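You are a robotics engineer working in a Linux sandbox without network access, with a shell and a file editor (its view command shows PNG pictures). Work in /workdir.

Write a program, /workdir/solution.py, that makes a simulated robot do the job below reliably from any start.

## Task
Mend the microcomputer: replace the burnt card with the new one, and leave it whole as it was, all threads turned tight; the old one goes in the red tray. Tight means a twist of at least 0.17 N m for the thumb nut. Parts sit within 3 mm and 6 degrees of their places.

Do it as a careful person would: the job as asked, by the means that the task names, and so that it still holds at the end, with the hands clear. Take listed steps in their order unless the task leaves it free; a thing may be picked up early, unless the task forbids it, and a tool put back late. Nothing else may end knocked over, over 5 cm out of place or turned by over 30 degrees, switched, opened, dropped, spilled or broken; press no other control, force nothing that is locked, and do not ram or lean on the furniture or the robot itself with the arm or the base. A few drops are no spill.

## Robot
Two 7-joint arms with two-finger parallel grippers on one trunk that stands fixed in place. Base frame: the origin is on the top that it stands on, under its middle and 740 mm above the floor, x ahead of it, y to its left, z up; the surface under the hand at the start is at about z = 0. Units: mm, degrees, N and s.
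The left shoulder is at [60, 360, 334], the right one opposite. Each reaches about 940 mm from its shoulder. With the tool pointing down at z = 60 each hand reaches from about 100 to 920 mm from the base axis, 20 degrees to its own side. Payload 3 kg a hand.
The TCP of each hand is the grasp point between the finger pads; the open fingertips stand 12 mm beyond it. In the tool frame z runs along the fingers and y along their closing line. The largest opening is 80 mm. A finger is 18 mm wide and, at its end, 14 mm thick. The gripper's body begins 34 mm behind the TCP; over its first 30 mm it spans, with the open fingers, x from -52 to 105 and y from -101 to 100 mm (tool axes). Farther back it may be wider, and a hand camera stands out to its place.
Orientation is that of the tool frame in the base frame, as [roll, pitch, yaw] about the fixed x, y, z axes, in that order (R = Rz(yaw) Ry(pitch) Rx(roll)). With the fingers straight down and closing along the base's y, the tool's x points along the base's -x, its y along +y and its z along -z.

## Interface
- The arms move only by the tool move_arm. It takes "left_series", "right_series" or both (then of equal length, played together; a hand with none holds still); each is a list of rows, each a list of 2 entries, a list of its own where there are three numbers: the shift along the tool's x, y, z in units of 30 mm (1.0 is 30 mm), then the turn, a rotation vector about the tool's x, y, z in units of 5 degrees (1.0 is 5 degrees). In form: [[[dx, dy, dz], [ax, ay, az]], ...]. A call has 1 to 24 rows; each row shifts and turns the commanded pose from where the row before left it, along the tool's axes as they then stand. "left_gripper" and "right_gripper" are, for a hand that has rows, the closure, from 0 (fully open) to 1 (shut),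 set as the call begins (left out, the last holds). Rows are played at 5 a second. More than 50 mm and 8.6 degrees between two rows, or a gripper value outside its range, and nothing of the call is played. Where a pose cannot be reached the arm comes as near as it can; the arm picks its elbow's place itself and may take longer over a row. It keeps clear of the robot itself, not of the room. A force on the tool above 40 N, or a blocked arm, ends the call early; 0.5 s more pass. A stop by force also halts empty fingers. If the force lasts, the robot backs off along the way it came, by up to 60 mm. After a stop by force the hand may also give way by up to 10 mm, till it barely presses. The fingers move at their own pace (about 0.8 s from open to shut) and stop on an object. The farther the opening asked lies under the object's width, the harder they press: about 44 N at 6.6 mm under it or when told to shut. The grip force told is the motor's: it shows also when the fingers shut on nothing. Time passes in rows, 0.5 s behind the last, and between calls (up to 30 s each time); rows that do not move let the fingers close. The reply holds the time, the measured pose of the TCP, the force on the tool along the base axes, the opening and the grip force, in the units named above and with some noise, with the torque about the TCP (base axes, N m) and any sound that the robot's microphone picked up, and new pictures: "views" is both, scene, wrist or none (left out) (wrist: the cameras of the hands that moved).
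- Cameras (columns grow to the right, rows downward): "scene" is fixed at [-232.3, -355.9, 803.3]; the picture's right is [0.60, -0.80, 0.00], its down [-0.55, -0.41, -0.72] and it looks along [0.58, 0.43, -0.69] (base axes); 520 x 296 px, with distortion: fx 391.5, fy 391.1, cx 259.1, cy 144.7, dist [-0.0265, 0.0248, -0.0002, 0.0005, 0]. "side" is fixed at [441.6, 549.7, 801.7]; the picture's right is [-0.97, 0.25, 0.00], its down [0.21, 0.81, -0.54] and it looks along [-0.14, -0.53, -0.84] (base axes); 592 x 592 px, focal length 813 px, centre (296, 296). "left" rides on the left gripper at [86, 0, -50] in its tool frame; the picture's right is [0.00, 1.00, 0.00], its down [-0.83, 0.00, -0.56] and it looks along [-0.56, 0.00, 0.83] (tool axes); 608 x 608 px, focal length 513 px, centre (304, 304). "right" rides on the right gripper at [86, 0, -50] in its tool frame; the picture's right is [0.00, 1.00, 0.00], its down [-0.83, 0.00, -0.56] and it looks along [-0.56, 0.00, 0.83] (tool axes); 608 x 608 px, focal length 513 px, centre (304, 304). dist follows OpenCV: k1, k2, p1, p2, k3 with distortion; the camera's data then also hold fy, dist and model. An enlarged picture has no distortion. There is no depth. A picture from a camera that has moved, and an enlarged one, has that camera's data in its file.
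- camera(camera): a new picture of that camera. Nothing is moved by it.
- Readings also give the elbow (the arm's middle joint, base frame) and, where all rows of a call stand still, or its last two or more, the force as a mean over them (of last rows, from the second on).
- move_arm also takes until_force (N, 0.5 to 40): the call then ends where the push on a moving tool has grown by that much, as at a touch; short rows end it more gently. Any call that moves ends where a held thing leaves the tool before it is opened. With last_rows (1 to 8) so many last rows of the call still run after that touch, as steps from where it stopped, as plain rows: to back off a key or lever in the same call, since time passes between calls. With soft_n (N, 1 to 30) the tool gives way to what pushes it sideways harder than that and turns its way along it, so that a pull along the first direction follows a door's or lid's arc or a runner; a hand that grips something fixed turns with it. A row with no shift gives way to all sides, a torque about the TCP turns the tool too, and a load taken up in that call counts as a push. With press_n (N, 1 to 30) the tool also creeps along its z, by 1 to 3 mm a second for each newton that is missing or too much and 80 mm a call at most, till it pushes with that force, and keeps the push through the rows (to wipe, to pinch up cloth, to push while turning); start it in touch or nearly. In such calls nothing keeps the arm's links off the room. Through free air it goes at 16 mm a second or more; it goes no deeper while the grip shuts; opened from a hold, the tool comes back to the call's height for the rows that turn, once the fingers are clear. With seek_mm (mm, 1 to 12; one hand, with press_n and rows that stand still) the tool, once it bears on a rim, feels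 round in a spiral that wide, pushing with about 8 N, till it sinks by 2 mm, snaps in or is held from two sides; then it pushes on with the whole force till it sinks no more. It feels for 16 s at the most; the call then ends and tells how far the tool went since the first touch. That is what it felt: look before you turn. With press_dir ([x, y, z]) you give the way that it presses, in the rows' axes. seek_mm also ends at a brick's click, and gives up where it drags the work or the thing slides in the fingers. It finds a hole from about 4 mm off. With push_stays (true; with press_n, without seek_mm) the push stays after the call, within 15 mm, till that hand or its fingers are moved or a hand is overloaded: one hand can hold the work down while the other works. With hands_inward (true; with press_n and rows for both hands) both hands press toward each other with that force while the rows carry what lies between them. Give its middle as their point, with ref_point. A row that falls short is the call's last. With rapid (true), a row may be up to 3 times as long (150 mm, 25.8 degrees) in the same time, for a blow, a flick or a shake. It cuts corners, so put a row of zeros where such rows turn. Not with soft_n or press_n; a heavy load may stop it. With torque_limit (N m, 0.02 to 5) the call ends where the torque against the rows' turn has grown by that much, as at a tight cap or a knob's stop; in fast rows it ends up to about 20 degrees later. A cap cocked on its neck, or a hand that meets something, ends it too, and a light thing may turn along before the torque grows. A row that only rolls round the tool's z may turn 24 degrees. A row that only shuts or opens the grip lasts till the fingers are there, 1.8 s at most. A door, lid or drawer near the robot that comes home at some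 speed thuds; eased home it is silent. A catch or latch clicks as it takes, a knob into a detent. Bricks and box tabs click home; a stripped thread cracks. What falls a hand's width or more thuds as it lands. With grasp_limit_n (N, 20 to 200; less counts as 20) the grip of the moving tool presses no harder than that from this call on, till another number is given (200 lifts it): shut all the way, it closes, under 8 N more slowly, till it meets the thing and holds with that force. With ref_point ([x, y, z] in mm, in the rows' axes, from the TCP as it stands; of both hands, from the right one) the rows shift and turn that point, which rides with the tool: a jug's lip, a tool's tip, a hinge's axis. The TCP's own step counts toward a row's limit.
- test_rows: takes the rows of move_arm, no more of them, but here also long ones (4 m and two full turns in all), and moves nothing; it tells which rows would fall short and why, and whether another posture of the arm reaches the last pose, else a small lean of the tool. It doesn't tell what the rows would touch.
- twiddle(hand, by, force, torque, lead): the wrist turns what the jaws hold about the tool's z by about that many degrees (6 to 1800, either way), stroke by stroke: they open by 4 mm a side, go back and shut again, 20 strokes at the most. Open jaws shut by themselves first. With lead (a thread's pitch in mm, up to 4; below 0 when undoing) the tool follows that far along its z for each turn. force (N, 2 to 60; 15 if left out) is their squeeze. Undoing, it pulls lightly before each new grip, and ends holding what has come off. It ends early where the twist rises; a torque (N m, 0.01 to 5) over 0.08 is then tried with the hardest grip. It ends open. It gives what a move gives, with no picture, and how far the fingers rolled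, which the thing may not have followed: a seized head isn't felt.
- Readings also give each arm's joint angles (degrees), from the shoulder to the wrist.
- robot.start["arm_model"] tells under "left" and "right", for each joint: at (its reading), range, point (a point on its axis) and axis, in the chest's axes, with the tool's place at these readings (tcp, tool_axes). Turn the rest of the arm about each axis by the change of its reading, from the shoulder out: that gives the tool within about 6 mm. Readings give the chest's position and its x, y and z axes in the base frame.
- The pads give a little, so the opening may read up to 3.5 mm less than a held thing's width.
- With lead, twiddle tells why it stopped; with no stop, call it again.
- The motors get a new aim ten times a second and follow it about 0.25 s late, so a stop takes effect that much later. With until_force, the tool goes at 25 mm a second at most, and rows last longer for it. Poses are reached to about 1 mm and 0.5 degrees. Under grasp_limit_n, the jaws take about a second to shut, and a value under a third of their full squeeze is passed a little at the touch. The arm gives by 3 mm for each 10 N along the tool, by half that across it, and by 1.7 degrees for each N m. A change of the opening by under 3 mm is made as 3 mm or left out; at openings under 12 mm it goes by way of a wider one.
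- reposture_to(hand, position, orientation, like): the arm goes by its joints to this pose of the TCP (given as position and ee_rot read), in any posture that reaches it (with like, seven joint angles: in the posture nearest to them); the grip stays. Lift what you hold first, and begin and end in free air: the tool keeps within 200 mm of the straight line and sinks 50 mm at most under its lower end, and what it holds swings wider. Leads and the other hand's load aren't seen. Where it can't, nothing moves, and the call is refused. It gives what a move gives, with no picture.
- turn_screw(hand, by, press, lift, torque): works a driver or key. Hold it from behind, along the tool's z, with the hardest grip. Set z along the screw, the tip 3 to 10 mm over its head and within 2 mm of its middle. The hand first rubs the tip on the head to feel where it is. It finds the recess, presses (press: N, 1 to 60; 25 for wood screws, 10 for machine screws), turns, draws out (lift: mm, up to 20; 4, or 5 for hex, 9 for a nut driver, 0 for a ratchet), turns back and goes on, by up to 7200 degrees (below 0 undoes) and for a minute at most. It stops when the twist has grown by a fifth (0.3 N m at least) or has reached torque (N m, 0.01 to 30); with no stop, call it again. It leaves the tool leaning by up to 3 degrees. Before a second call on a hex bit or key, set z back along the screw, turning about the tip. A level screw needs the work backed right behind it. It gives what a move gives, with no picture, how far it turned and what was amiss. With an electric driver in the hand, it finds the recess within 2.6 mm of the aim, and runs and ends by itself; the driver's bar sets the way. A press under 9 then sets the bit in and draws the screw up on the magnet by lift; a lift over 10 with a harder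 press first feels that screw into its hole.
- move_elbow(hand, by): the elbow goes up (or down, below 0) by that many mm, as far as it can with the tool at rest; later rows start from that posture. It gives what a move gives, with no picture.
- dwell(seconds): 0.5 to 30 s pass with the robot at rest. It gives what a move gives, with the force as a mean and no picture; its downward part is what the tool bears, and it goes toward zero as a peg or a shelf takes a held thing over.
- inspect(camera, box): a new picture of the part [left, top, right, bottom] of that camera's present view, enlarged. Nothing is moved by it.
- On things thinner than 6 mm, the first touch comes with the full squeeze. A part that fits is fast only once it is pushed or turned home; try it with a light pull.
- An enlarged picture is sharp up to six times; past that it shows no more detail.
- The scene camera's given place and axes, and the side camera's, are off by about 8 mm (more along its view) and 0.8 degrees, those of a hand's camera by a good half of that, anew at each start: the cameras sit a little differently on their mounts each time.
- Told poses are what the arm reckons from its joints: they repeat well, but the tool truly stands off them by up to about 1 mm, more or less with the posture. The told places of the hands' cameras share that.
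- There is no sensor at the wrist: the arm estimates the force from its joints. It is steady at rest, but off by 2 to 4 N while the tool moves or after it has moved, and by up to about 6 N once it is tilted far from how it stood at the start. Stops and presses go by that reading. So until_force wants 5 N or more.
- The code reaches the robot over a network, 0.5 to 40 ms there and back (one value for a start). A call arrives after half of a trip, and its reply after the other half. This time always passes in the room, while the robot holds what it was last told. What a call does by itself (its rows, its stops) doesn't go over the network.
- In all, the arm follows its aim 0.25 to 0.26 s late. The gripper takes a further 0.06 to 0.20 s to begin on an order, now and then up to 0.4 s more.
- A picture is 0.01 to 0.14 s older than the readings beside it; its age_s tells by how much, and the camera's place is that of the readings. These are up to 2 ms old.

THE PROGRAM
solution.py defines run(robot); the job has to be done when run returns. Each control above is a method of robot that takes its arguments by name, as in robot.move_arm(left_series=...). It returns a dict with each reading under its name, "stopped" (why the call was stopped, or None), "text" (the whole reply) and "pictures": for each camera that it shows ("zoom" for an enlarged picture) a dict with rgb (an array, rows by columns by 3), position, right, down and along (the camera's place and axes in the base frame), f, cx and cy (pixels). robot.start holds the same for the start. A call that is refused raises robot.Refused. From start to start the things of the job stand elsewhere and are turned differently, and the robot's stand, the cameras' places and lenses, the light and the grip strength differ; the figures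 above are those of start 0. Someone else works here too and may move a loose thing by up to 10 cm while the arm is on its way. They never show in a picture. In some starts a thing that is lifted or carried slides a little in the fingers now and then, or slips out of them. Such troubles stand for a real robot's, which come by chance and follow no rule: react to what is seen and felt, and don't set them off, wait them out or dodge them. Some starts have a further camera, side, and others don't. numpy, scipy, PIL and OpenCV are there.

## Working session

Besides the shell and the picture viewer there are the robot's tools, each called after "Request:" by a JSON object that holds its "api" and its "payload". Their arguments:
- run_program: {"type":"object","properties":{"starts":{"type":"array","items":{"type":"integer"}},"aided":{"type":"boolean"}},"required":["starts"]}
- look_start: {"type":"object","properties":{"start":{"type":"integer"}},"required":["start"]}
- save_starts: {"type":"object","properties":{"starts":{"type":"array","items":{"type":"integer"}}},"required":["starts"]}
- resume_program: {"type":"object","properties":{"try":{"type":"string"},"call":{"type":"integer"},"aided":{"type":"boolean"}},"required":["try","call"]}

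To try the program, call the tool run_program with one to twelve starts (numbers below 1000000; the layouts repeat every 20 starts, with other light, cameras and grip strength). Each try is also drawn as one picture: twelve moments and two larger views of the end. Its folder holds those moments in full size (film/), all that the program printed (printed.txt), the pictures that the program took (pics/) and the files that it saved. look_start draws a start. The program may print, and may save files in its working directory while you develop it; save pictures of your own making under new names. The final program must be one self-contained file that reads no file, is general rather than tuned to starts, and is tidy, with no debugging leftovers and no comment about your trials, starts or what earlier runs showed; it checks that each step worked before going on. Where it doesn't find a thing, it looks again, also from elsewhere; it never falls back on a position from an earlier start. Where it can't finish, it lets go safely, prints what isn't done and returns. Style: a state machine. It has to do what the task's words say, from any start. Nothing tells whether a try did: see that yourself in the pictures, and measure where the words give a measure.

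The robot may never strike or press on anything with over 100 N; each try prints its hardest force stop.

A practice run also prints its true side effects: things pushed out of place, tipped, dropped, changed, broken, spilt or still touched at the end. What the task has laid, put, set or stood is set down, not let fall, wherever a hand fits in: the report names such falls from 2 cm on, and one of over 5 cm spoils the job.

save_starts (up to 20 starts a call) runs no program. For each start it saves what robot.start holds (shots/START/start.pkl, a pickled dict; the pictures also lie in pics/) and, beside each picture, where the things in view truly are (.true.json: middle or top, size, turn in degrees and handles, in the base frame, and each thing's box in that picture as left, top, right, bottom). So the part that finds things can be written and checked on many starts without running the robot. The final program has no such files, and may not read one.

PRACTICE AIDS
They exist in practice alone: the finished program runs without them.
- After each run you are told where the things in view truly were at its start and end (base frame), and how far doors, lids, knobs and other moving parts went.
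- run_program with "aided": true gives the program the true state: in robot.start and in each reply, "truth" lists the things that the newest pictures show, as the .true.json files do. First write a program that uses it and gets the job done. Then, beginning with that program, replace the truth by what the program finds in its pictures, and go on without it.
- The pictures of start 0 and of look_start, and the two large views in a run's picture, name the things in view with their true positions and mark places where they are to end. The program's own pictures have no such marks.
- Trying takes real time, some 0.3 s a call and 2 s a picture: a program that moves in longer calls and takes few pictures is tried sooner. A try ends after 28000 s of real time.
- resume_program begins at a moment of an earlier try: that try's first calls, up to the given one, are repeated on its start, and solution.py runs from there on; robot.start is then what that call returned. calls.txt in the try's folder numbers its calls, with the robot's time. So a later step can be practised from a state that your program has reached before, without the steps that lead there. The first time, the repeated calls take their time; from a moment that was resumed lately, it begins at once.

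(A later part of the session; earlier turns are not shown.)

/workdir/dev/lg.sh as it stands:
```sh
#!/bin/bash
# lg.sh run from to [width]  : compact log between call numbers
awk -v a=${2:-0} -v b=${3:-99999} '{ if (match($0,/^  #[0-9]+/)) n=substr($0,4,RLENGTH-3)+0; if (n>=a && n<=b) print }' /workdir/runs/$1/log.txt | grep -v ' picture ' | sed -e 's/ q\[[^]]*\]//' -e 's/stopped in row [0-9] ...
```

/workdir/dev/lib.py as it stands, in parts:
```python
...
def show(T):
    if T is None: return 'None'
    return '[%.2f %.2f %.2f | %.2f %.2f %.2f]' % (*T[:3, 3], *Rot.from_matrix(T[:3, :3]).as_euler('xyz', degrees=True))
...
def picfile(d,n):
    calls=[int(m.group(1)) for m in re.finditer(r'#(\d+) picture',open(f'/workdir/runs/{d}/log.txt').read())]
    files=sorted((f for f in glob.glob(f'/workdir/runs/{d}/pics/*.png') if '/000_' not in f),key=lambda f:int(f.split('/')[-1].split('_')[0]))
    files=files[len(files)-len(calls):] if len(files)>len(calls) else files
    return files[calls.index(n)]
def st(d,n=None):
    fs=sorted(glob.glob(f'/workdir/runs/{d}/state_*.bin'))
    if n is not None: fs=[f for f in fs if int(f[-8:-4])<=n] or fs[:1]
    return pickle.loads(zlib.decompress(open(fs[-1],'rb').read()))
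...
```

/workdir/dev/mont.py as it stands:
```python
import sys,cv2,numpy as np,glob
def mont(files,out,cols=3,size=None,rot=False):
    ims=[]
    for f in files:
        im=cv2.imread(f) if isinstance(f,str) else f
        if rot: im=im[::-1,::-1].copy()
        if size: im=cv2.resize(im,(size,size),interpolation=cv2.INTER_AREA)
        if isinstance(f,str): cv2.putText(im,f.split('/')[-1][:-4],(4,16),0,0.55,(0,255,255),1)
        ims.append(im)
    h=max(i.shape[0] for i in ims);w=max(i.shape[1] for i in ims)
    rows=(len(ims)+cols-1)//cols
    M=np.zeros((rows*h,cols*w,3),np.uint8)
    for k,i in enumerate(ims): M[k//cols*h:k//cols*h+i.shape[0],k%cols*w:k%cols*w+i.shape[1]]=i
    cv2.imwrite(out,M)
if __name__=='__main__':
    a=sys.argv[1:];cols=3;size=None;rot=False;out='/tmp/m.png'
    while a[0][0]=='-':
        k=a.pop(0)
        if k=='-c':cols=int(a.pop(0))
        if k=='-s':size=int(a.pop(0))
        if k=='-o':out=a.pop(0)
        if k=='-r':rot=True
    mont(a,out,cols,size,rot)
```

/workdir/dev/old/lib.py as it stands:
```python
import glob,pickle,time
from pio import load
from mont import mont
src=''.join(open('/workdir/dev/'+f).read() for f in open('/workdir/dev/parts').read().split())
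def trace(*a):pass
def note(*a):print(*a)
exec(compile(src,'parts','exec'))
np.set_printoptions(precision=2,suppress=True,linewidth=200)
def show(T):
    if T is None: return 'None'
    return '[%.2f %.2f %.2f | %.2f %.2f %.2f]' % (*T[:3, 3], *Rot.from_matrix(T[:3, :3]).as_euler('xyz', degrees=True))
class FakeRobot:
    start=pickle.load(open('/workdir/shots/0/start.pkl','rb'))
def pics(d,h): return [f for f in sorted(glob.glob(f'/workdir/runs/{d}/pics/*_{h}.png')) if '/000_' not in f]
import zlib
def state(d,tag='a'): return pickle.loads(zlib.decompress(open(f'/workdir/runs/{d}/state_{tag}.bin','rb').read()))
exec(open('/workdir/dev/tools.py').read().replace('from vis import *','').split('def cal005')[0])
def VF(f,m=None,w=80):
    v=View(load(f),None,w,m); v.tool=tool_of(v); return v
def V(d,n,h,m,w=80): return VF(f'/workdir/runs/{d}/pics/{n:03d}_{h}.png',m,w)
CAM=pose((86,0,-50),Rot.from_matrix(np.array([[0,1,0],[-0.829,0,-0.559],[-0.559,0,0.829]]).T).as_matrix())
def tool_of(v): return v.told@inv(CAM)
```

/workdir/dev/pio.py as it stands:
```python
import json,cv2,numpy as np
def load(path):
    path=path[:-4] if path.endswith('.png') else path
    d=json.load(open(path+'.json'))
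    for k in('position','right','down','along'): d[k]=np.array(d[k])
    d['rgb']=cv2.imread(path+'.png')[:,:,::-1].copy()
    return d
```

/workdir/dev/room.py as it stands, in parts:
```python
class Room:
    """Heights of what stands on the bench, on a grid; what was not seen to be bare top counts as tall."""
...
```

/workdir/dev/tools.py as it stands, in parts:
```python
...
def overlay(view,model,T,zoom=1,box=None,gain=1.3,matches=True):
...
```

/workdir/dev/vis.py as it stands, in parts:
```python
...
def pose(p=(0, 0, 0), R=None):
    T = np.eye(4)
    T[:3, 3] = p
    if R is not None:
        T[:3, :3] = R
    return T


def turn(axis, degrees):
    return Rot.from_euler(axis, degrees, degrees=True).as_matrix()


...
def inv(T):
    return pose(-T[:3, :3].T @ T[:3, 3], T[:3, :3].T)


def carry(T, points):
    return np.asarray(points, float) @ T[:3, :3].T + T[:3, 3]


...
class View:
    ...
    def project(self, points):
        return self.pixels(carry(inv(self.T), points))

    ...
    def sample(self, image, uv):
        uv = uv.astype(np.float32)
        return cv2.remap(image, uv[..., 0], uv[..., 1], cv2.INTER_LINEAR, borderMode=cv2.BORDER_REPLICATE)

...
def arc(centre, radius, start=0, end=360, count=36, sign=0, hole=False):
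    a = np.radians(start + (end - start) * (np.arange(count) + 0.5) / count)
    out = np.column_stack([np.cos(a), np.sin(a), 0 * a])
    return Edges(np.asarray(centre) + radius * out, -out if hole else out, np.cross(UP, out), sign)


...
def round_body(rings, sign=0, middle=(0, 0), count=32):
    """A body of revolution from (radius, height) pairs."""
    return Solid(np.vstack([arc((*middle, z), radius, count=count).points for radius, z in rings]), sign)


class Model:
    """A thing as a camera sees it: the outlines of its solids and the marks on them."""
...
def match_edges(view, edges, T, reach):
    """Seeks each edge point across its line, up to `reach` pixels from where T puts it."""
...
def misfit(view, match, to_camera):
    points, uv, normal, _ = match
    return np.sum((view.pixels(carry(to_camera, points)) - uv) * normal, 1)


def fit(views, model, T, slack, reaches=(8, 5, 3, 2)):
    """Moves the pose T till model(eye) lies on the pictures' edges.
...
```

View /tmp/m.png

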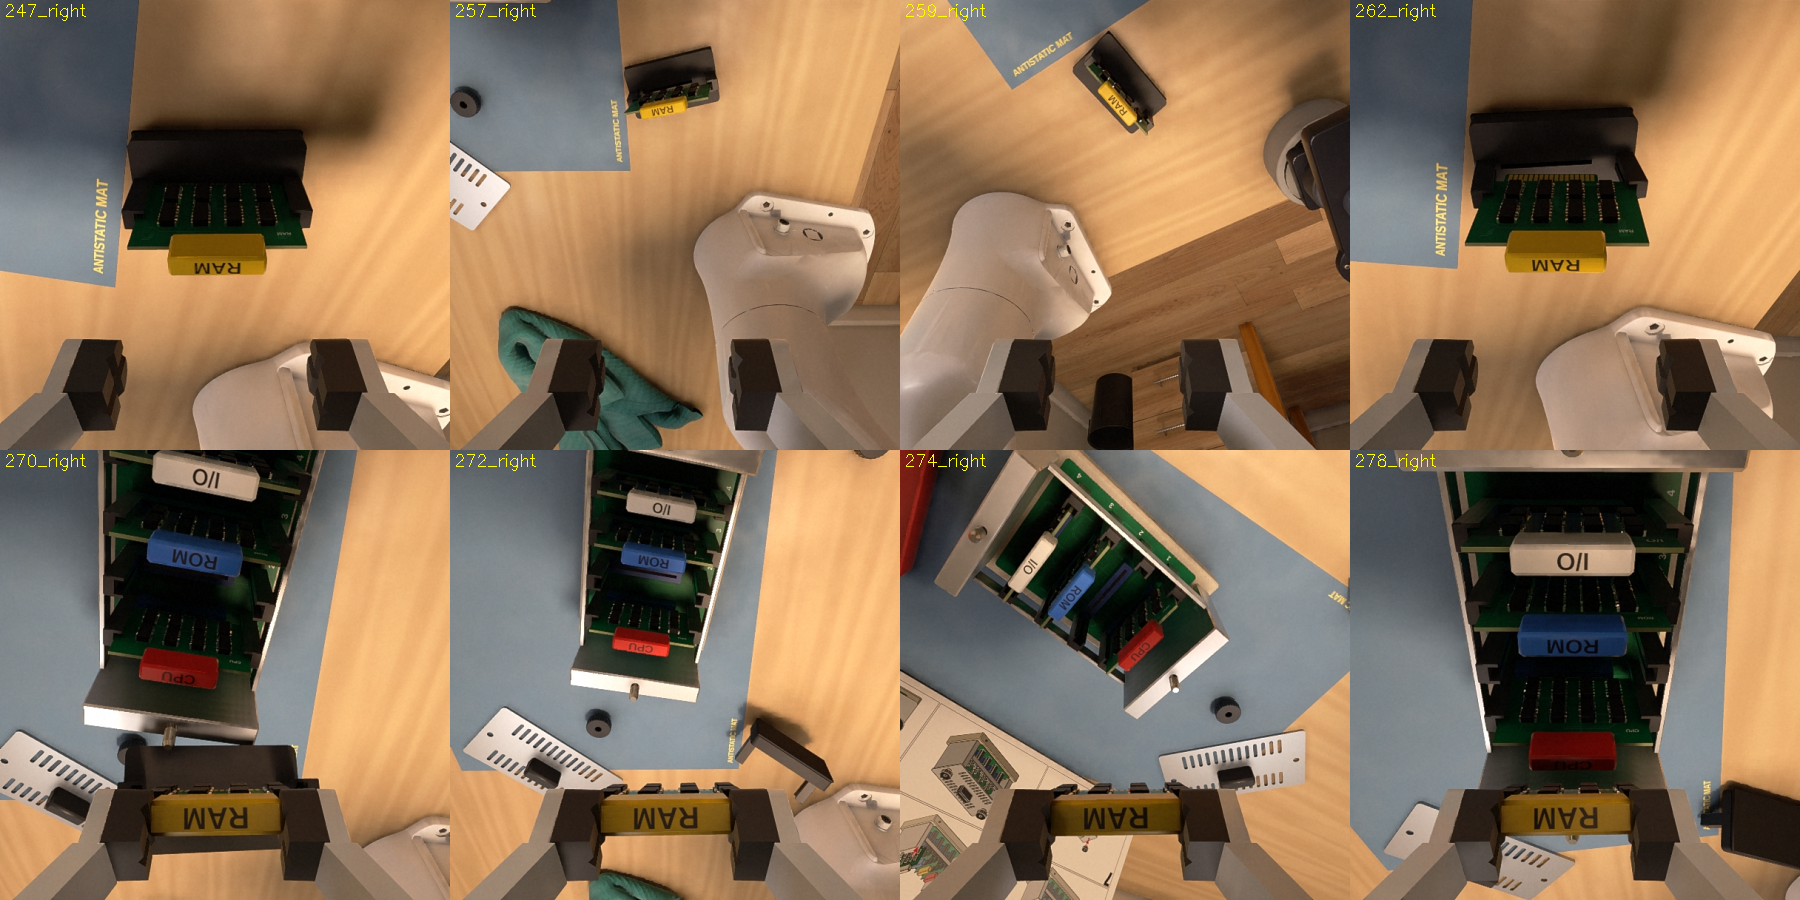

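```bash
cd /workdir && F='TRUE cage\|swing<\|refit cage'; dev/lg.sh 014_start46 64 77 200 | grep -v "$F"; echo; dev/lg.sh 014_start58 236 272 200 | grep -v "$F"; echo;  dev/lg.sh 014_start58 345 381 200 | grep -v "$F"
```

```text
#64 t101.8 L roll_to<undo p[280.6 -82.0 126.9] y32.0 F[-0.5, -2.9, 1.2] T-0.03 w22.7 
#65 t103.5 L feel<undo p[280.3 -80.8 131.5] y31.6 F[-1.5, -0.6, 0.7] T-0.01 w22.7 
#66 t104.7 L go<undo p[280.3 -80.7 143.7] y31.6 F[0.1, -0.5, -0.9] T-0.03 w22.7 
STATE put the right nut aside call 66
spot [144 -92 15.68 | 180 0 180]
#67 t105.9 L go<rise<travel p[280.5 -81.0 145.2] y31.6 F[-1.0, -0.4, -0.9] T-0.01 w22.7 
#68 t107.6 L go<travel<park p[144.1 -92.0 144.9] y0.0 F[-1.0, -0.6, 1.3] T-0.01 w22.7 
#69 t112.1 L feel<descend<travel p[143.6 -91.7 44.4] y0.1 F[-1.2, 0.4, -1.1] T0.02 w22.7 
refit right thumb nut [143.57 -91.54 46.44 | -0.27 1.03 -32.23] share 0.95 [0.69]
hold [0.02 0.16 -2.04 | 179.73 -1.03 -147.67]
TRUE right thumb nut [143.4 -91.5  37.9] err [-0.6  0.5 -0.1] yaw -32.2/-89.0 tilt 1.1/0
#71 t113.6 L feel<descend<lower p[143.8 -92.7 29.7] y-0.1 F[-1.4, 0.3, 2.0] T0.09 w2.2 the held thing left the tool; the commanded pose is now the measured one
TROUBLE put the right nut aside the right thumb nut slipped out of the fingers
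#72 t114.7 L open<back_off p[143.8 -92.1 29.3] y-0.1 F[-0.7, 0.4, 0.4] T0.07 w36.0 
#73 t117.0 L feel<back_off p[143.9 -91.7 74.5] y-0.1 F[-2.4, 0.4, 0.2] T-0.05 w36.0 
STATE put the right nut aside call 73
#74 t118.4 L go<travel<views_of p[140.3 -93.1 179.9] y0.0 F[-1.8, -1.4, 0.1] T0.06 w36.0 
#76 t120.5 L go<travel<views_of p[142.1 -88.8 179.1] y-59.9 F[-1.0, -0.6, -1.2] T0.04 w36.0 
examine right thumb nut [143.8 -92.7  29.7] [(np.float64(0.93), '[140.92 -93.89 4 | 180 0 0]'), (np.float64(0.93), '[139.76 -93.86 17 | 0 0 0]'), (np.float64(0.93), '[138.06 -93.97 16.40 | 49 0 -120]'
refit right thumb nut [144.62 -93.79 5.80 | 178.17 0.10 -0] share 1 [0.93]
refit right thumb nut [144.56 -93.48 16.33 | -1.38 -0.75 0.01] share 0.99 [0.93]
refit right thumb nut [140.93 -91.40 15.63 | 47.35 -0.60 -120.67] share 0.73 [0.92]
refit right thumb nut [144.30 -98.79 12.39 | 98.12 -0.26 3.63] share 0.52 [0.76]
TRUE right thumb nut [144.6 -93.5  14.3] err [0.6 0.5 5.3] yaw -0.0/-92.0 tilt 178.2/0
STATE undo the left nut call 77

#238 t402.9 L go<travel<see_cage p[229.6 89.8 210.2] y-89.7 F[1.6, 1.0, -1.0] T0.03 w52.2 
#240 t404.0 L go<rise<travel p[229.5 89.6 267.3] y-89.7 F[1.3, 0.2, -0.7] T-0.12 w52.2 
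#241 t407.6 L go<travel<take p[480.1 519.9 268.5] y-30.3 F[1.2, -0.3, -1.0] T0.01 w34.0 
#242 t409.5 L go<travel<take p[480.8 518.3 63.0] y-29.9 F[2.0, 0.8, -0.3] T0.0 w34.0 
refit lid [480.77 518.27 2.50 | -0.09 0.03 59.75] share 1 None
TRUE lid [480.8 518.3  13. ] err [-0.2  0.3  0. ] yaw 59.8/-30.0 tilt 0.1/0
#244 t410.3 L go<grasp<take p[480.7 518.1 54.5] y-30.4 F[1.9, 0.7, -1.1] T0.04 w34.0 
#245 t412.2 L feel<descend<grasp p[481.4 518.5 24.3] y-30.4 F[1.8, -0.2, 0.0] T-0.13 w34.0 
#246 t413.7 L feel<grasp<take p[480.7 518.3 17.6] y-29.9 F[1.0, 1.4, -0.4] T0.06 w34.0 
#247 t414.6 L shut<grasp<take p[480.6 518.2 17.4] y-29.9 F[1.2, 1.8, -0.4] T-0.05 w13.7 
#248 t416.0 L go<take<close p[480.2 518.0 29.2] y-29.9 F[2.9, 0.4, -2.3] T-0.09 w13.7 
#249 t417.6 L go<rise<travel p[479.7 517.9 180.2] y-29.9 F[2.0, 0.3, 0.3] T0.02 w0.0 the held thing left the tool; the commanded pose is now the measured one
TROUBLE put the lid on the lid slipped out of the fingers
#250 t418.8 L open<back_off p[479.6 517.9 179.9] y-29.9 F[2.0, 0.1, 0.8] T-0.07 w35.9 
#251 t421.1 L feel<back_off p[479.3 518.3 225.2] y-29.9 F[1.9, 1.9, -0.9] T0.01 w35.9 
STATE put the lid on call 251
#252 t422.5 L go<travel<views_of p[476.6 519.5 330.8] y-29.9 F[1.0, 1.1, -0.9] T0.04 w35.9 
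#254 t424.8 L go<travel<views_of p[476.3 516.3 330.1] y30.0 F[2.0, 0.1, -0.5] T0.0 w35.9 
examine lid [479.7 517.9 180.2] [(0.98, '[477.70 512.90 2 | 0 0 59.75]')]
refit lid [477.86 513.13 3.71 | 0.58 -0.06 58.89] share 1 None
TRUE lid [477.9 513.1  14.2] err [-0.1  0.1  1.2] yaw 58.9/-31.0 tilt 0.6/0
grip left 3.1 [477.98 513.04 18.71 | 179.94 -0.58 148.89]
TRUE lid [477.9 513.1  14.2] err [-0.1  0.1  1.2] yaw 58.9/-31.0 tilt 0.6/0
#256 t428.6 L go<travel<take p[477.1 513.0 63.1] y-31.3 F[2.2, 0.3, -0.3] T-0.11 w32.9 
refit lid [477.75 513.33 2.46 | -0.07 0.06 58.84] share 1 None
TRUE lid [477.7 513.4  13. ] err [-0.3  0.4 -0. ] yaw 58.8/-31.0 tilt 0.1/0
#258 t429.4 L go<grasp<take p[478.2 513.6 55.2] y-31.1 F[2.3, 0.3, -1.3] T-0.01 w32.9 
#259 t431.3 L feel<descend<grasp p[478.2 513.2 23.4] y-31.2 F[0.7, 0.4, -0.9] T-0.02 w32.9 
#260 t432.7 L feel<grasp<take p[477.7 513.8 17.9] y-31.2 F[0.2, 0.4, 0.1] T-0.16 w32.9 
#261 t433.6 L shut<grasp<take p[477.7 513.8 18.0] y-31.2 F[0.1, 0.7, 0.2] T-0.14 w13.7 
#262 t434.9 L go<take<close p[477.8 513.2 29.3] y-31.2 F[0.6, -0.3, -2.6] T-0.09 w13.7 
#263 t437.6 L go<rise<travel p[476.1 512.5 300.7] y-31.1 F[1.1, 0.4, -0.9] T-0.09 w13.7 
#264 t442.2 L go<travel<close p[229.6 88.6 298.1] y-89.6 F[0.8, 0.4, -1.5] T-0.03 w13.7 
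#265 t447.5 L feel<descend<travel p[230.6 88.5 178.7] y-89.5 F[1.0, 0.7, -1.5] T-0.06 w13.7 
#266 t449.2 L feel<descend<travel p[230.7 89.1 148.7] y-89.5 F[1.1, 0.3, -2.3] T-0.02 w13.7 
refit lid [231.03 88.50 132.87 | -0.14 -0.08 0.44] share 0.98 None
hold [-0.74 0.30 15.83 | 179.36 -0.02 90.06]
TRUE lid [231.   88.5 143.4] err [ 0.  -0.5  0.4] yaw 0.4/-89.0 tilt 0.2/0
#268 t450.2 L go<close p[229.5 89.4 138.5] y-89.5 F[1.2, 0.5, -1.1] T-0.03 w13.7 
#269 t453.5 L feel<close p[228.9 89.3 120.4] y-89.5 F[1.6, 0.9, -1.6] T0.01 w13.7 TOUCH
TRUE lid [229.2  88.7 115.1] err [ 0.2 -0.3  0.1] yaw 0.4/-89.0 tilt 0.1/0
#270 t454.8 L open<release<close p[229.0 89.2 120.4] y-89.5 F[1.4, 1.2, -0.5] T0.07 w33.7 
#271 t456.0 L go<release<close p[229.1 89.5 165.5] y-89.5 F[1.3, 0.6, -1.1] T-0.16 w33.7 
refit lid [229.55 88.90 104.91 | -0.11 0.04 0.43] share 1 None
TRUE lid [229.6  88.9 115.4] err [ 0.6 -0.1  0.4] yaw 0.4/-89.0 tilt 0.1/0
STATE start the right nut call 272
grip left 2.2 [360.19 -21.35 14.38 | -180 0 -165]
TRUE right thumb nut [360.2 -21.4   7.6] err [ 1.2  0.6 -1.4] yaw -17.0/-30.0 tilt 1.4/0

#346 t614.6 R go<travel<see_cage p[229.4 87.0 210.0] y89.8 F[-1.6, 0.4, 0.2] T0.11 w51.8 
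TRUE lid [229.6  86.8 115.5] err [ 0.6 -0.2  0.5] yaw -0.2/-90.0 tilt 0.0/0
#348 t617.4 R go<travel<take p[334.4 231.0 151.7] y-0.2 F[-2.5, 0.1, 0.7] T-0.07 w35.9 
#349 t618.5 R go<travel<take p[334.2 231.3 60.9] y0.0 F[-1.3, -0.4, 0.9] T-0.22 w35.9 
refit left thumb nut [333.94 230.52 16.40 | 0.66 0.69 102.96] share 1 [0.85]
TRUE left thumb nut [333.9 230.4   7.9] err [-0.1 -0.6 -1.1] yaw 103.0/90.0 tilt 1.0/0
#351 t619.4 R go<grasp<take p[333.7 229.7 51.9] y0.0 F[-1.8, -0.4, 0.8] T-0.06 w35.9 
#352 t621.3 R feel<descend<grasp p[333.9 229.7 20.1] y0.0 F[-0.5, 0.1, 0.5] T-0.15 w35.9 
#353 t622.6 R feel<grasp<take p[333.3 231.2 15.5] y-0.0 F[-0.6, -0.2, 1.1] T-0.26 w35.9 
#354 t623.7 R shut<grasp<take p[333.5 231.3 14.5] y-0.0 F[0.0, 0.3, 0.8] T-0.22 w22.6 
#355 t625.0 R go<take<start_nut p[333.6 231.3 27.0] y-0.0 F[-0.7, 0.6, 0.2] T-0.1 w22.6 
#356 t626.6 R go<rise<travel p[333.6 229.9 143.6] y-0.1 F[-2.2, -0.4, -1.1] T-0.25 w22.6 
#357 t629.3 R go<travel<see_cage p[230.7 158.9 152.7] y89.8 F[-0.5, 0.2, -0.3] T-0.04 w22.6 
TRUE lid [229.8  86.1 115.5] err [ 0.8 -0.9  0.5] yaw -0.2/-90.0 tilt 0.0/0
refit left thumb nut [231.51 159.34 154.59 | 0.48 -0.09 -167.24] share 0 [0.68]
refit left thumb nut [231.50 156.34 154.58 | 0.48 -0.09 -167.24] share 0 [0.71]
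refit left thumb nut [231.52 162.34 154.60 | 0.48 -0.09 -167.24] share 0 [0.63]
refit left thumb nut [231.51 159.56 154.52 | 7.30 -1.66 -167.30] share 0 [0.64]
refit left thumb nut [231.50 159.10 154.63 | -6.35 1.47 -167.37] share 0 [0.68]
refit left thumb nut [231.48 153.34 154.57 | 0.48 -0.09 -167.24] share 0 [0.65]
refit left thumb nut [231.53 165.34 154.61 | 0.48 -0.09 -167.24] share 0 [0.44]
refit left thumb nut [231.51 159.81 154.41 | 15.11 -3.43 -167.59] share 0 [0.31]
refit left thumb nut [231.50 158.83 154.64 | -14.16 3.23 -167.75] share 0 [0.69]
hold [-0.45 -0.79 -1.89 | -179.24 -0.25 77.04]
TRUE left thumb nut [231.5 159.3 146.1] err [1.5 0.3 0.1] yaw -167.2/180.0 tilt 0.5/1
#360 t630.8 R go<start_nut p[228.6 157.5 135.0] y90.3 F[-1.4, 0.3, 0.0] T0.08 w22.6 
#361 t633.1 R feel<start_nut p[229.2 158.6 129.2] y89.8 F[-1.7, 0.9, 1.4] T0.04 w22.6 TOUCH
#362 t638.4 R start_nut p[229.2 162.2 122.4] y257.2 F[-1.3, -1.1, 1.0] T-0.07 w0.0 the held thing left the tool; the commanded pose is now the measured one
TROUBLE start the left nut the left thumb nut slipped out of the fingers
#363 t639.5 R open<back_off p[229.1 162.3 122.9] y257.3 F[-1.3, -1.5, 0.9] T-0.16 w35.9 
#364 t641.8 R feel<back_off p[229.1 162.0 168.8] y257.2 F[-1.2, 0.7, -0.7] T-0.16 w35.9 
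STATE start the left nut call 364
#365 t643.0 R go<travel<views_of p[231.2 165.8 271.5] y239.8 F[-2.0, 0.7, -1.4] T-0.18 w35.9 
#367 t645.1 R go<travel<views_of p[233.6 162.3 272.7] y180.1 F[-2.5, -0.6, 1.2] T-0.03 w35.9 
examine left thumb nut [229.2 162.2 122.4] [(np.float64(0.92), '[226.92 141.77 116.40 | 49 0 135]'), (np.float64(0.92), '[224.22 139.04 108 | 180 0 0]'), (np.float64(0.92), '[224.99 138.59 121 | 0 0 0
refit left thumb nut [226.60 143.69 125.04 | 47.27 0.97 136.08] share 0.71 [0.89]
refit left thumb nut [224.26 140.99 116.68 | -179.83 -0.03 -0] share 0.95 [0.91]
refit left thumb nut [224.21 140.97 127.31 | 0.01 -0.22 -0] share 0.96 [0.9]
refit left thumb nut [229.56 143.84 123.40 | 82.68 -0.13 117.98] share 0.50 [0.83]
TRUE left thumb nut [224.2 141.  118.8] err [ 0.2 -0.  -1.2] yaw -0.0/-129.0 tilt 0.2/0
grip right 3.2 [224.23 140.97 125.61 | 180 0 -75]
TRUE left thumb nut [224.2 141.  118.8] err [ 0.2 -0.  -1.2] yaw -0.0/-129.0 tilt 0.2/0
#369 t647.7 R go<travel<take p[224.9 140.4 170.5] y104.9 F[-3.3, 0.6, -0.2] T0.06 w35.9 
refit left thumb nut [224.24 141.74 127.94 | -0.27 0.23 -0] share 0.93 [0.85]
TRUE left thumb nut [224.2 141.7 119.4] err [ 0.2  0.7 -0.6] yaw -0.0/-129.0 tilt 0.4/0
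#371 t648.5 R go<grasp<take p[223.5 141.9 162.9] y105.2 F[-3.0, 0.0, -0.6] T-0.08 w35.9 
#372 t650.4 R feel<descend<grasp p[223.7 142.5 131.7] y105.2 F[-2.0, -1.2, 0.4] T-0.18 w35.9 
#373 t651.7 R feel<grasp<take p[224.9 142.0 126.3] y104.9 F[-2.2, -0.8, 0.4] T-0.02 w35.9 
#374 t653.1 R shut<grasp<take p[224.3 142.2 126.3] y105.0 F[-4.9, 0.4, 0.6] T-0.06 w23.7 
#375 t654.6 R go<take<start_nut p[224.6 140.1 133.4] y104.9 F[-1.2, -3.6, -12.7] T-0.12 w23.3 
#376 t655.3 R go<rise<travel p[225.2 140.5 144.6] y104.9 F[-1.5, -3.2, -13.4] T-0.1 w22.9 
#377 t656.2 R go<travel<see_cage p[229.7 158.9 158.0] y89.6 F[-0.6, -0.9, -11.6] T0.06 w22.9 
#378 t657.4 R feel<descend<travel p[229.9 159.5 157.4] y89.7 F[-1.3, -0.4, -11.0] T0.14 w22.6 TOUCH
TROUBLE start the left nut something was in the way of the right hand
#379 t659.7 R feel<back_off p[230.0 159.6 201.0] y89.7 F[-1.9, -0.5, -18.1] T-0.13 w22.6 
STATE start the left nut call 379
#380 t660.7 R go<travel<see_cage p[229.9 162.5 162.4] y89.9 F[-3.1, 5.9, 2.4] T0.0 w22.9 
TROUBLE start the left nut the right hand did not get where it was sent
#381 t663.0 R feel<back_off p[230.2 158.0 197.0] y89.9 F[-1.6, -0.5, -17.3] T-0.15 w22.6 
STATE start the left nut call 381
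```

```bash
cd /workdir/dev && cat >> lib.py <<'EOF'
def room_of(s):
    r=Room.__new__(Room); r.__dict__.update(s['room']); r.grown={}; r.xy=Room.CORNER+Room.CELL*np.stack(np.indices(Room.SHAPE),-1); return r
def room_pic(r,z=2,marks=()):
    H=np.max([r.fixed,*r.things.values()],0)
    im=cv2.applyColorMap(np.uint8(np.clip(H/300,0,1)**.5*255),cv2.COLORMAP_JET); im[H==0]=255
    im=cv2.resize(im[::-1,::-1],None,fx=z,fy=z,interpolation=cv2.INTER_NEAREST)
    f=lambda x,y:(int((Room.SHAPE[1]-1-(y-Room.CORNER[1])/4+.5)*z),int((Room.SHAPE[0]-1-(x-Room.CORNER[0])/4+.5)*z))
    for y,c in((360,(0,160,0)),(-360,(160,0,160))):
        for rr in(300,745): cv2.circle(im,f(60,y),int(rr/4*z),c,1)
    for p in marks: cv2.circle(im,f(*p[:2]),3,(0,0,0),-1)
    return im
EOF
cat > /tmp/a.py <<'EOF'
from lib import *
mont([room_pic(room_of(st(f'014_start{s}',n))) for s,n in((40,190),(41,170),(46,169),(58,170))],'/tmp/m.png',2)
EOF
PYTHONPATH=. python /tmp/a.py
```

```text
Traceback (most recent call last):
  File "/tmp/a.py", line 1, in <module>
    from lib import *
  File "/workdir/dev/lib.py", line 2, in <module>
    from pio import load
  File "/workdir/dev/pio.py", line 1, in <module>
    import json,cv2,numpy as np
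ModuleNotFoundError: No module named 'cv2'
```

View /tmp/m.png

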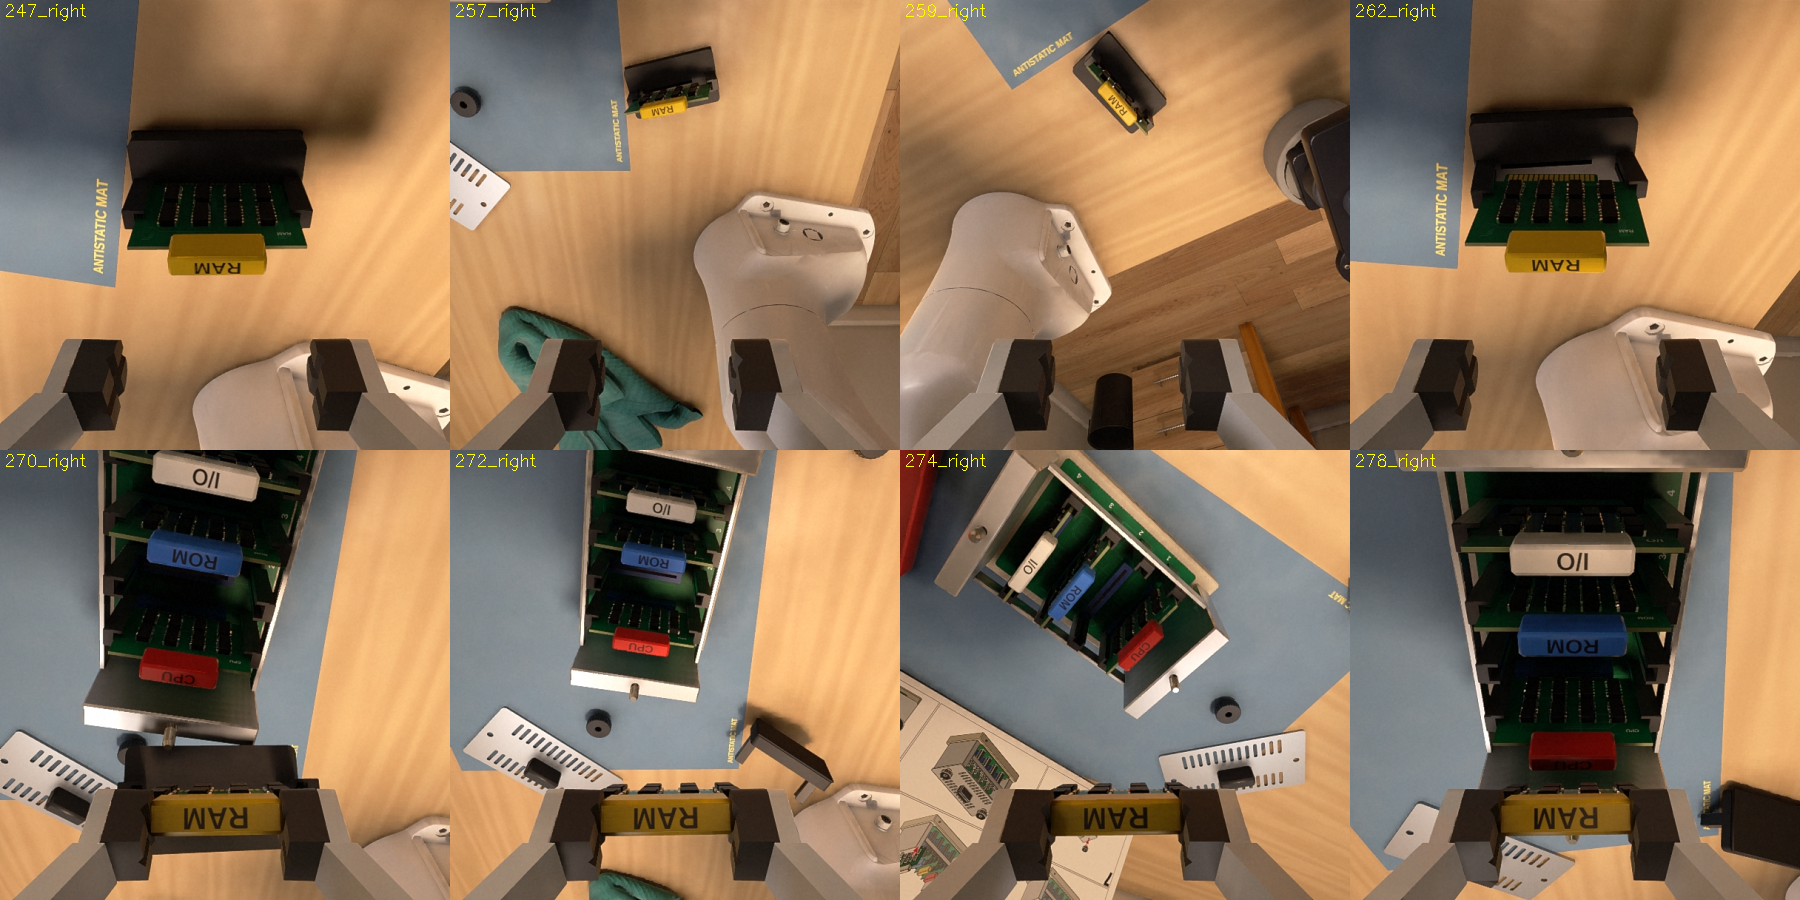

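```bash
cd /workdir/dev && cat > py <<'EOF'
#!/bin/bash
cd /workdir/dev; rm -f /tmp/m.png; { echo 'from lib import *'; cat; } > /workdir/dev/_t.py; python _t.py "$@"
EOF
chmod +x py; ./py <<'EOF'
mont([room_pic(room_of(st(f'014_start{s}',n))) for s,n in((40,190),(41,170),(46,169),(58,170))],'/tmp/m.png',2)
EOF
```

```text
(no output)
```

View /tmp/m.png

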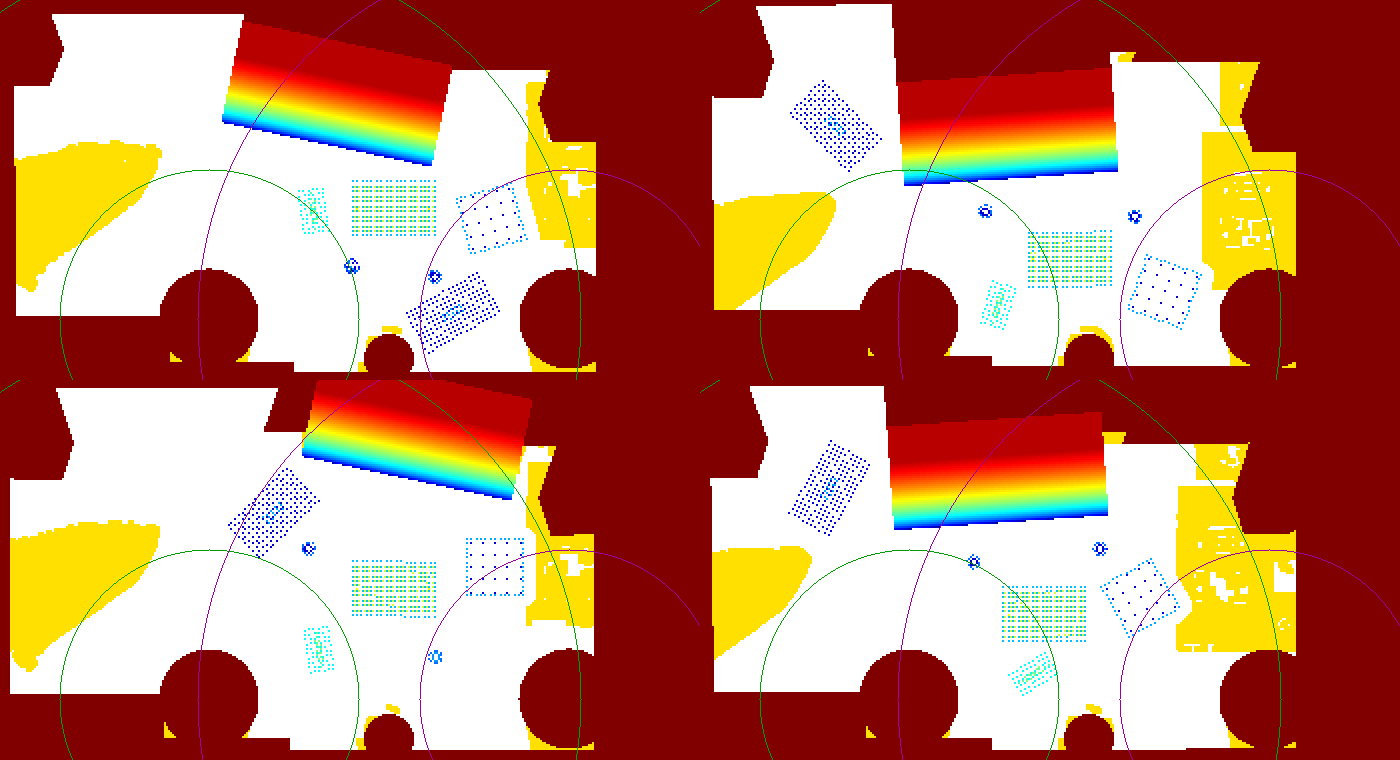

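```bash
cd /workdir/dev && ./lg.sh 014_start40 135 167 210 | grep -v 'travel<views_of\|rise<' ; grep -o '#[0-9]* picture' ../runs/014_start40/log.txt | tr -d '#picture' | tr '\n' ' '
```

```text
#135 t222.4 R go<undo p[279.9 61.1 143.1] y247.2 F[-1.2, 0.5, 0.3] T0.01 w22.8 
STATE put the left nut aside call 135
spot [144 88 14.58 | 180 0 180]
#136 t228.0 R go<travel<park p[172.2 82.6 143.8] y49.9 F[-0.4, 0.4, 0.7] T0.0 w22.8 
#137 t229.7 R go<travel<park p[144.8 87.7 143.9] y-0.2 F[1.4, -0.4, 0.8] T0.08 w12.5 heard: thud | the held thing left the tool; the commanded pose is now the measured one
TROUBLE put the left nut aside the left thumb nut slipped out of the fingers
#138 t230.8 R open<back_off p[144.7 87.7 143.9] y-0.0 F[1.3, -0.3, 1.0] T0.07 w35.6 
#139 t233.2 R feel<back_off p[145.0 87.2 188.9] y-0.1 F[-2.0, 0.3, -0.5] T-0.05 w35.6 
STATE put the left nut aside call 139
examine left thumb nut [144.8  87.7 143.9] [(np.float64(0.77), '[211.36 16.77 25 | 0 0 0]'), (np.float64(0.77), '[212.82 16.07 12 | 180 0 0]'), (np.float64(0.75), '[210.82 18.44 16.40 | 49 0 -150]'), (np.float6
refit left thumb nut [212.64 18.01 21.89 | -1.03 0.21 -0] share 0.25 [0.77]
refit left thumb nut [213.58 17.80 8.77 | 178.88 0.30 -0] share 0.26 [0.77]
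refit left thumb nut [212.67 21.20 15.34 | 48.32 0.22 -149.75] share 0.37 [0.72]
refit left thumb nut [223.09 131.45 51.37 | 48.70 0.45 -59.48] share 0.30 [0.74]
examine left thumb nut [368.    26.14  13.12] []
examine left thumb nut [279.97  -2.07 115.17] [(np.float64(0.84), '[289.50 -12.90 128.40 | 49 0 75]'), (np.float64(0.82), '[282.43 -13.85 112.40 | 49 0 75]'), (np.float64(0.82), '[283.61 -9.48 129 | 0 0 0]'), (
refit left thumb nut [288.05 -16.55 131.42 | 44.63 -0.54 74.43] share 0.30 [0.75]
refit left thumb nut [283.10 -18.42 115.19 | 55.36 -0.09 74.88] share 0.36 [0.78]
refit left thumb nut [283.83 -15.96 131.18 | -2.85 -2.22 0.06] share 0.36 [0.78]
refit left thumb nut [278.51 -16.15 105.25 | -179.27 0.43 0] share 0.30 [0.73]
examine left thumb nut [66.11 40.59 13.12] []
examine left thumb nut [168.5   70.64  13.12] [(np.float64(0.83), '[163.13 73.31 0 | 180 0 0]'), (np.float64(0.83), '[169.70 67.34 16.40 | 49 0 45]'), (np.float64(0.79), '[167.70 68.83 21 | 0 0 0]'), (np.float6
refit left thumb nut [165.13 73.79 4.42 | -174.17 4.42 0.23] share 0.51 [0.78]
refit left thumb nut [168.22 70.13 13.91 | 50.57 -0.91 43.92] share 0.55 [0.81]
refit left thumb nut [165.91 72.39 15.40 | 7.48 4.99 0.33] share 0.52 [0.77]
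refit left thumb nut [171.53 72.67 10.04 | 91.88 0.05 86.74] share 0.47 [0.75]
TRUE left thumb nut [163.7  74.9   8.5] err [ 0.7 -0.1 -3.5] yaw 43.9/46.0 tilt 50.6/90
STATE put the lid aside call 167
grip left 0.3 [281.48 -10.37 120 | -180 0 90.43]
TRUE lid [281.5 -10.4 115.5] err [ 1.5 -1.4  0.5] yaw 0.4/-90.0 tilt 0.0/0
6  8  10  14  16  18  20  69  74  83  85  87  89  141  143  146  149  151  153  155  158  160  163  165  167  174  176  185  190  193  204  206  207  212  213  217  219  220  226  228  235  237  239  241  250  252  253  260  267  270  278  283  286  294  295  308  314  320  326  332  338  344  350  355  357  364  367  375  377  379  381  383  385  387  389  391  393  396  398  401  403  405  411  413  416  424  425  434  435  444  445  
```

```bash
cd /workdir/dev && ./py <<'EOF'
d='014_start40'
def crop(n,p,h=70,d=d):
    v=VC(d,n); c=np.clip(v.project(np.array(p,float)),h,608-h).astype(int)
    im=v.rgb[c[1]-h:c[1]+h,c[0]-h:c[0]+h]
    im=cv2.resize(np.uint8(255*(im/255)**(1/1.3))[:,:,::-1],(400,400),interpolation=cv2.INTER_CUBIC)
    cv2.putText(im,str(n),(3,15),0,.5,(0,255,255)); return im
p=(163,75,12)
full=lambda n,d=d: cv2.resize(cv2.imread(picfile(d,n)),(400,400),interpolation=cv2.INTER_AREA)
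mont([full(141),crop(141,p),crop(143,p),crop(165,p),crop(167,p),crop(364,p),crop(367,p),crop(375,p),full(69),crop(69,VC(d,69).tool[:3,3],110),full(359,'014_start58'),crop(359,(230,159,150),110,'014_start58')],'/tmp/m.png',4)
EOF
```

```text
(no output)
```

View /tmp/m.png

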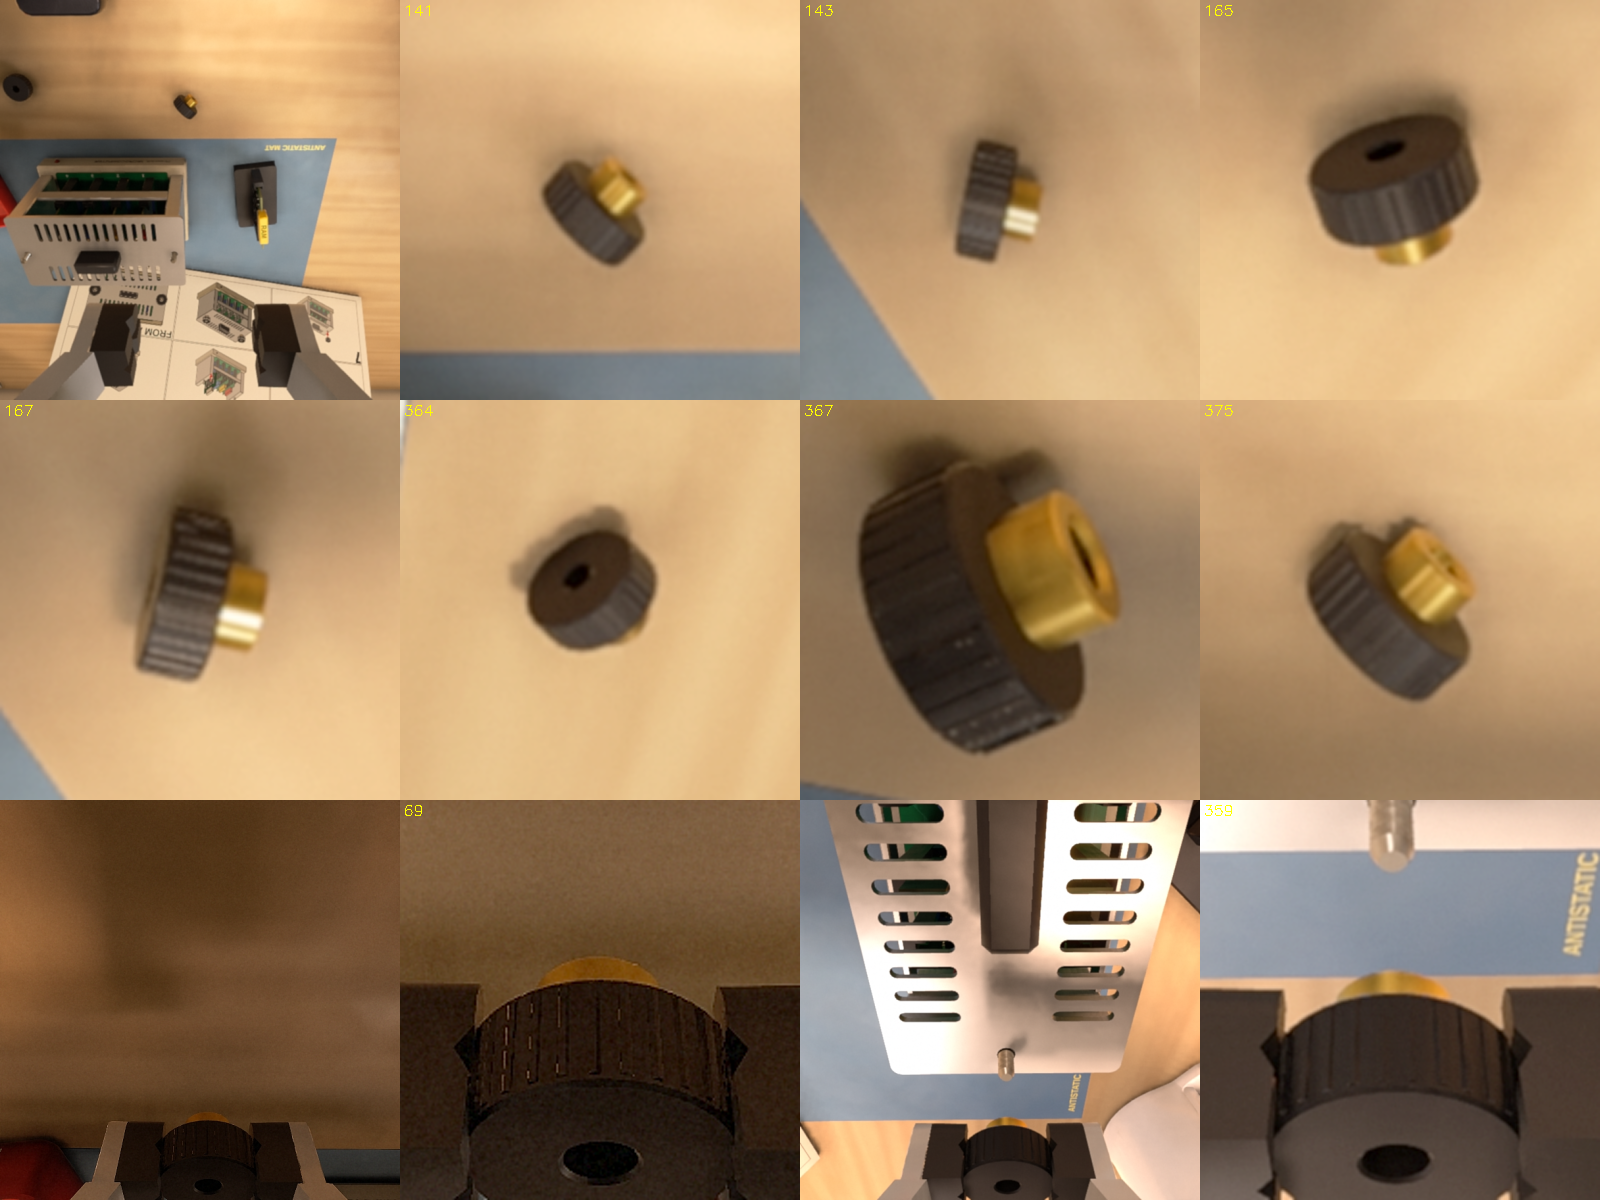

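```bash
cd /workdir/dev && ./py <<'EOF'
d='014_start40'
vs=[VC(d,n) for n in (141,143,165,167,367)]
def mk(p):
    R,H,r,L,c=p
    return Model([round_body(((R-c,0),(R,-c),(R,-H+c),(R-c,-H))),round_body(((r,-H+.5),(r,-L+.5),(r-.5,-L)))])
best=None
for yaw in range(0,360,15):
    T=pose((163,75,12.5),turn('z',yaw)@turn('x',90))@pose((0,0,8.5))
    T2,sh=fit(vs,mk((12.6,10.5,6.5,17,.8)),T,(3,3,3,10,10,0),(18,10,6,3,2))
    if best is None or sh>best[0]: best=(sh,T2)
sh,T=best; print(sh,show(T))
p=np.array((12.6,10.5,6.5,17,.8))
for it in range(3):
  for k in range(5):
    res=[]
    for dlt in (-.6,-.3,0,.3,.6):
        q=p.copy(); q[k]+=dlt
        if q[4]<0.1: continue
        T2,sh=fit(vs,mk(q),T,(3,3,3,10,10,0),(4,2))
        m=mk(q); e=np.concatenate([misfit(v,match_edges(v,m(carry(inv(T2),v.eye)),T2,3),inv(v.T)@T2) for v in vs])
        res.append((np.mean(np.minimum(e**2,4)),sh,q,T2))
    _,sh,p,T=min(res,key=lambda r:r[0])
  print(p,sh,_,show(T))
ims=[cv2.resize(overlay(v,mk(p),T,box='auto'),(400,400)) for v in vs]
mont(ims,'/tmp/m.png',5)
for v in vs:
    c=v.sample(v.hues,v.project(carry(T,arc((0,0,-14.5),3,count=8).points))[None])[0]
    b=v.sample(v.hues,v.project(carry(T,arc((0,0,-25),3,count=4).points))[None])[0]
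    print(c.T, b.mean(0))
EOF
```

```text
0.8512658227848101 [169.49 69.63 10.06 | 90.95 0.24 46.47]
[12.3 10.2  6.5 17.   0.8] 0.8603174603174604 0.45278619453521013 [169.52 69.62 10.58 | 89.89 0.24 46.74]
[12.6 10.2  6.5 17.   0.8] 0.8958990536277602 0.3909671128202598 [169.42 69.59 10.27 | 90.34 0.24 46.32]
[12.6 10.2  6.5 17.   0.8] 0.8958990536277602 0.39148061938066 [169.42 69.59 10.27 | 90.33 0.24 46.33]
[[0.97 1.18 1.34 1.71 1.79 1.49 1.39 1.09]
 [0.53 0.62 0.66 0.9  0.93 0.72 0.67 0.57]] [0.67 0.12]
[[0.35 0.32 0.88 2.08 2.12 1.95 0.51 0.34]
 [0.15 0.14 0.36 1.17 1.18 1.07 0.19 0.15]] [0.65 0.12]
[[ 0.56  0.84  0.9   0.74  0.47  0.4   0.38  0.35]
 [ 0.07  0.32  0.33  0.09 -0.06 -0.04 -0.03 -0.03]] [0.65 0.16]
[[0.52 0.29 0.72 2.41 2.5  2.47 0.89 0.24]
 [0.27 0.14 0.28 1.46 1.5  1.51 0.37 0.12]] [0.64 0.13]
[[1.55 1.62 1.7  1.81 2.18 1.97 1.69 1.54]
 [0.84 0.9  0.96 1.   1.23 1.03 0.83 0.76]] [0.59 0.09]
```

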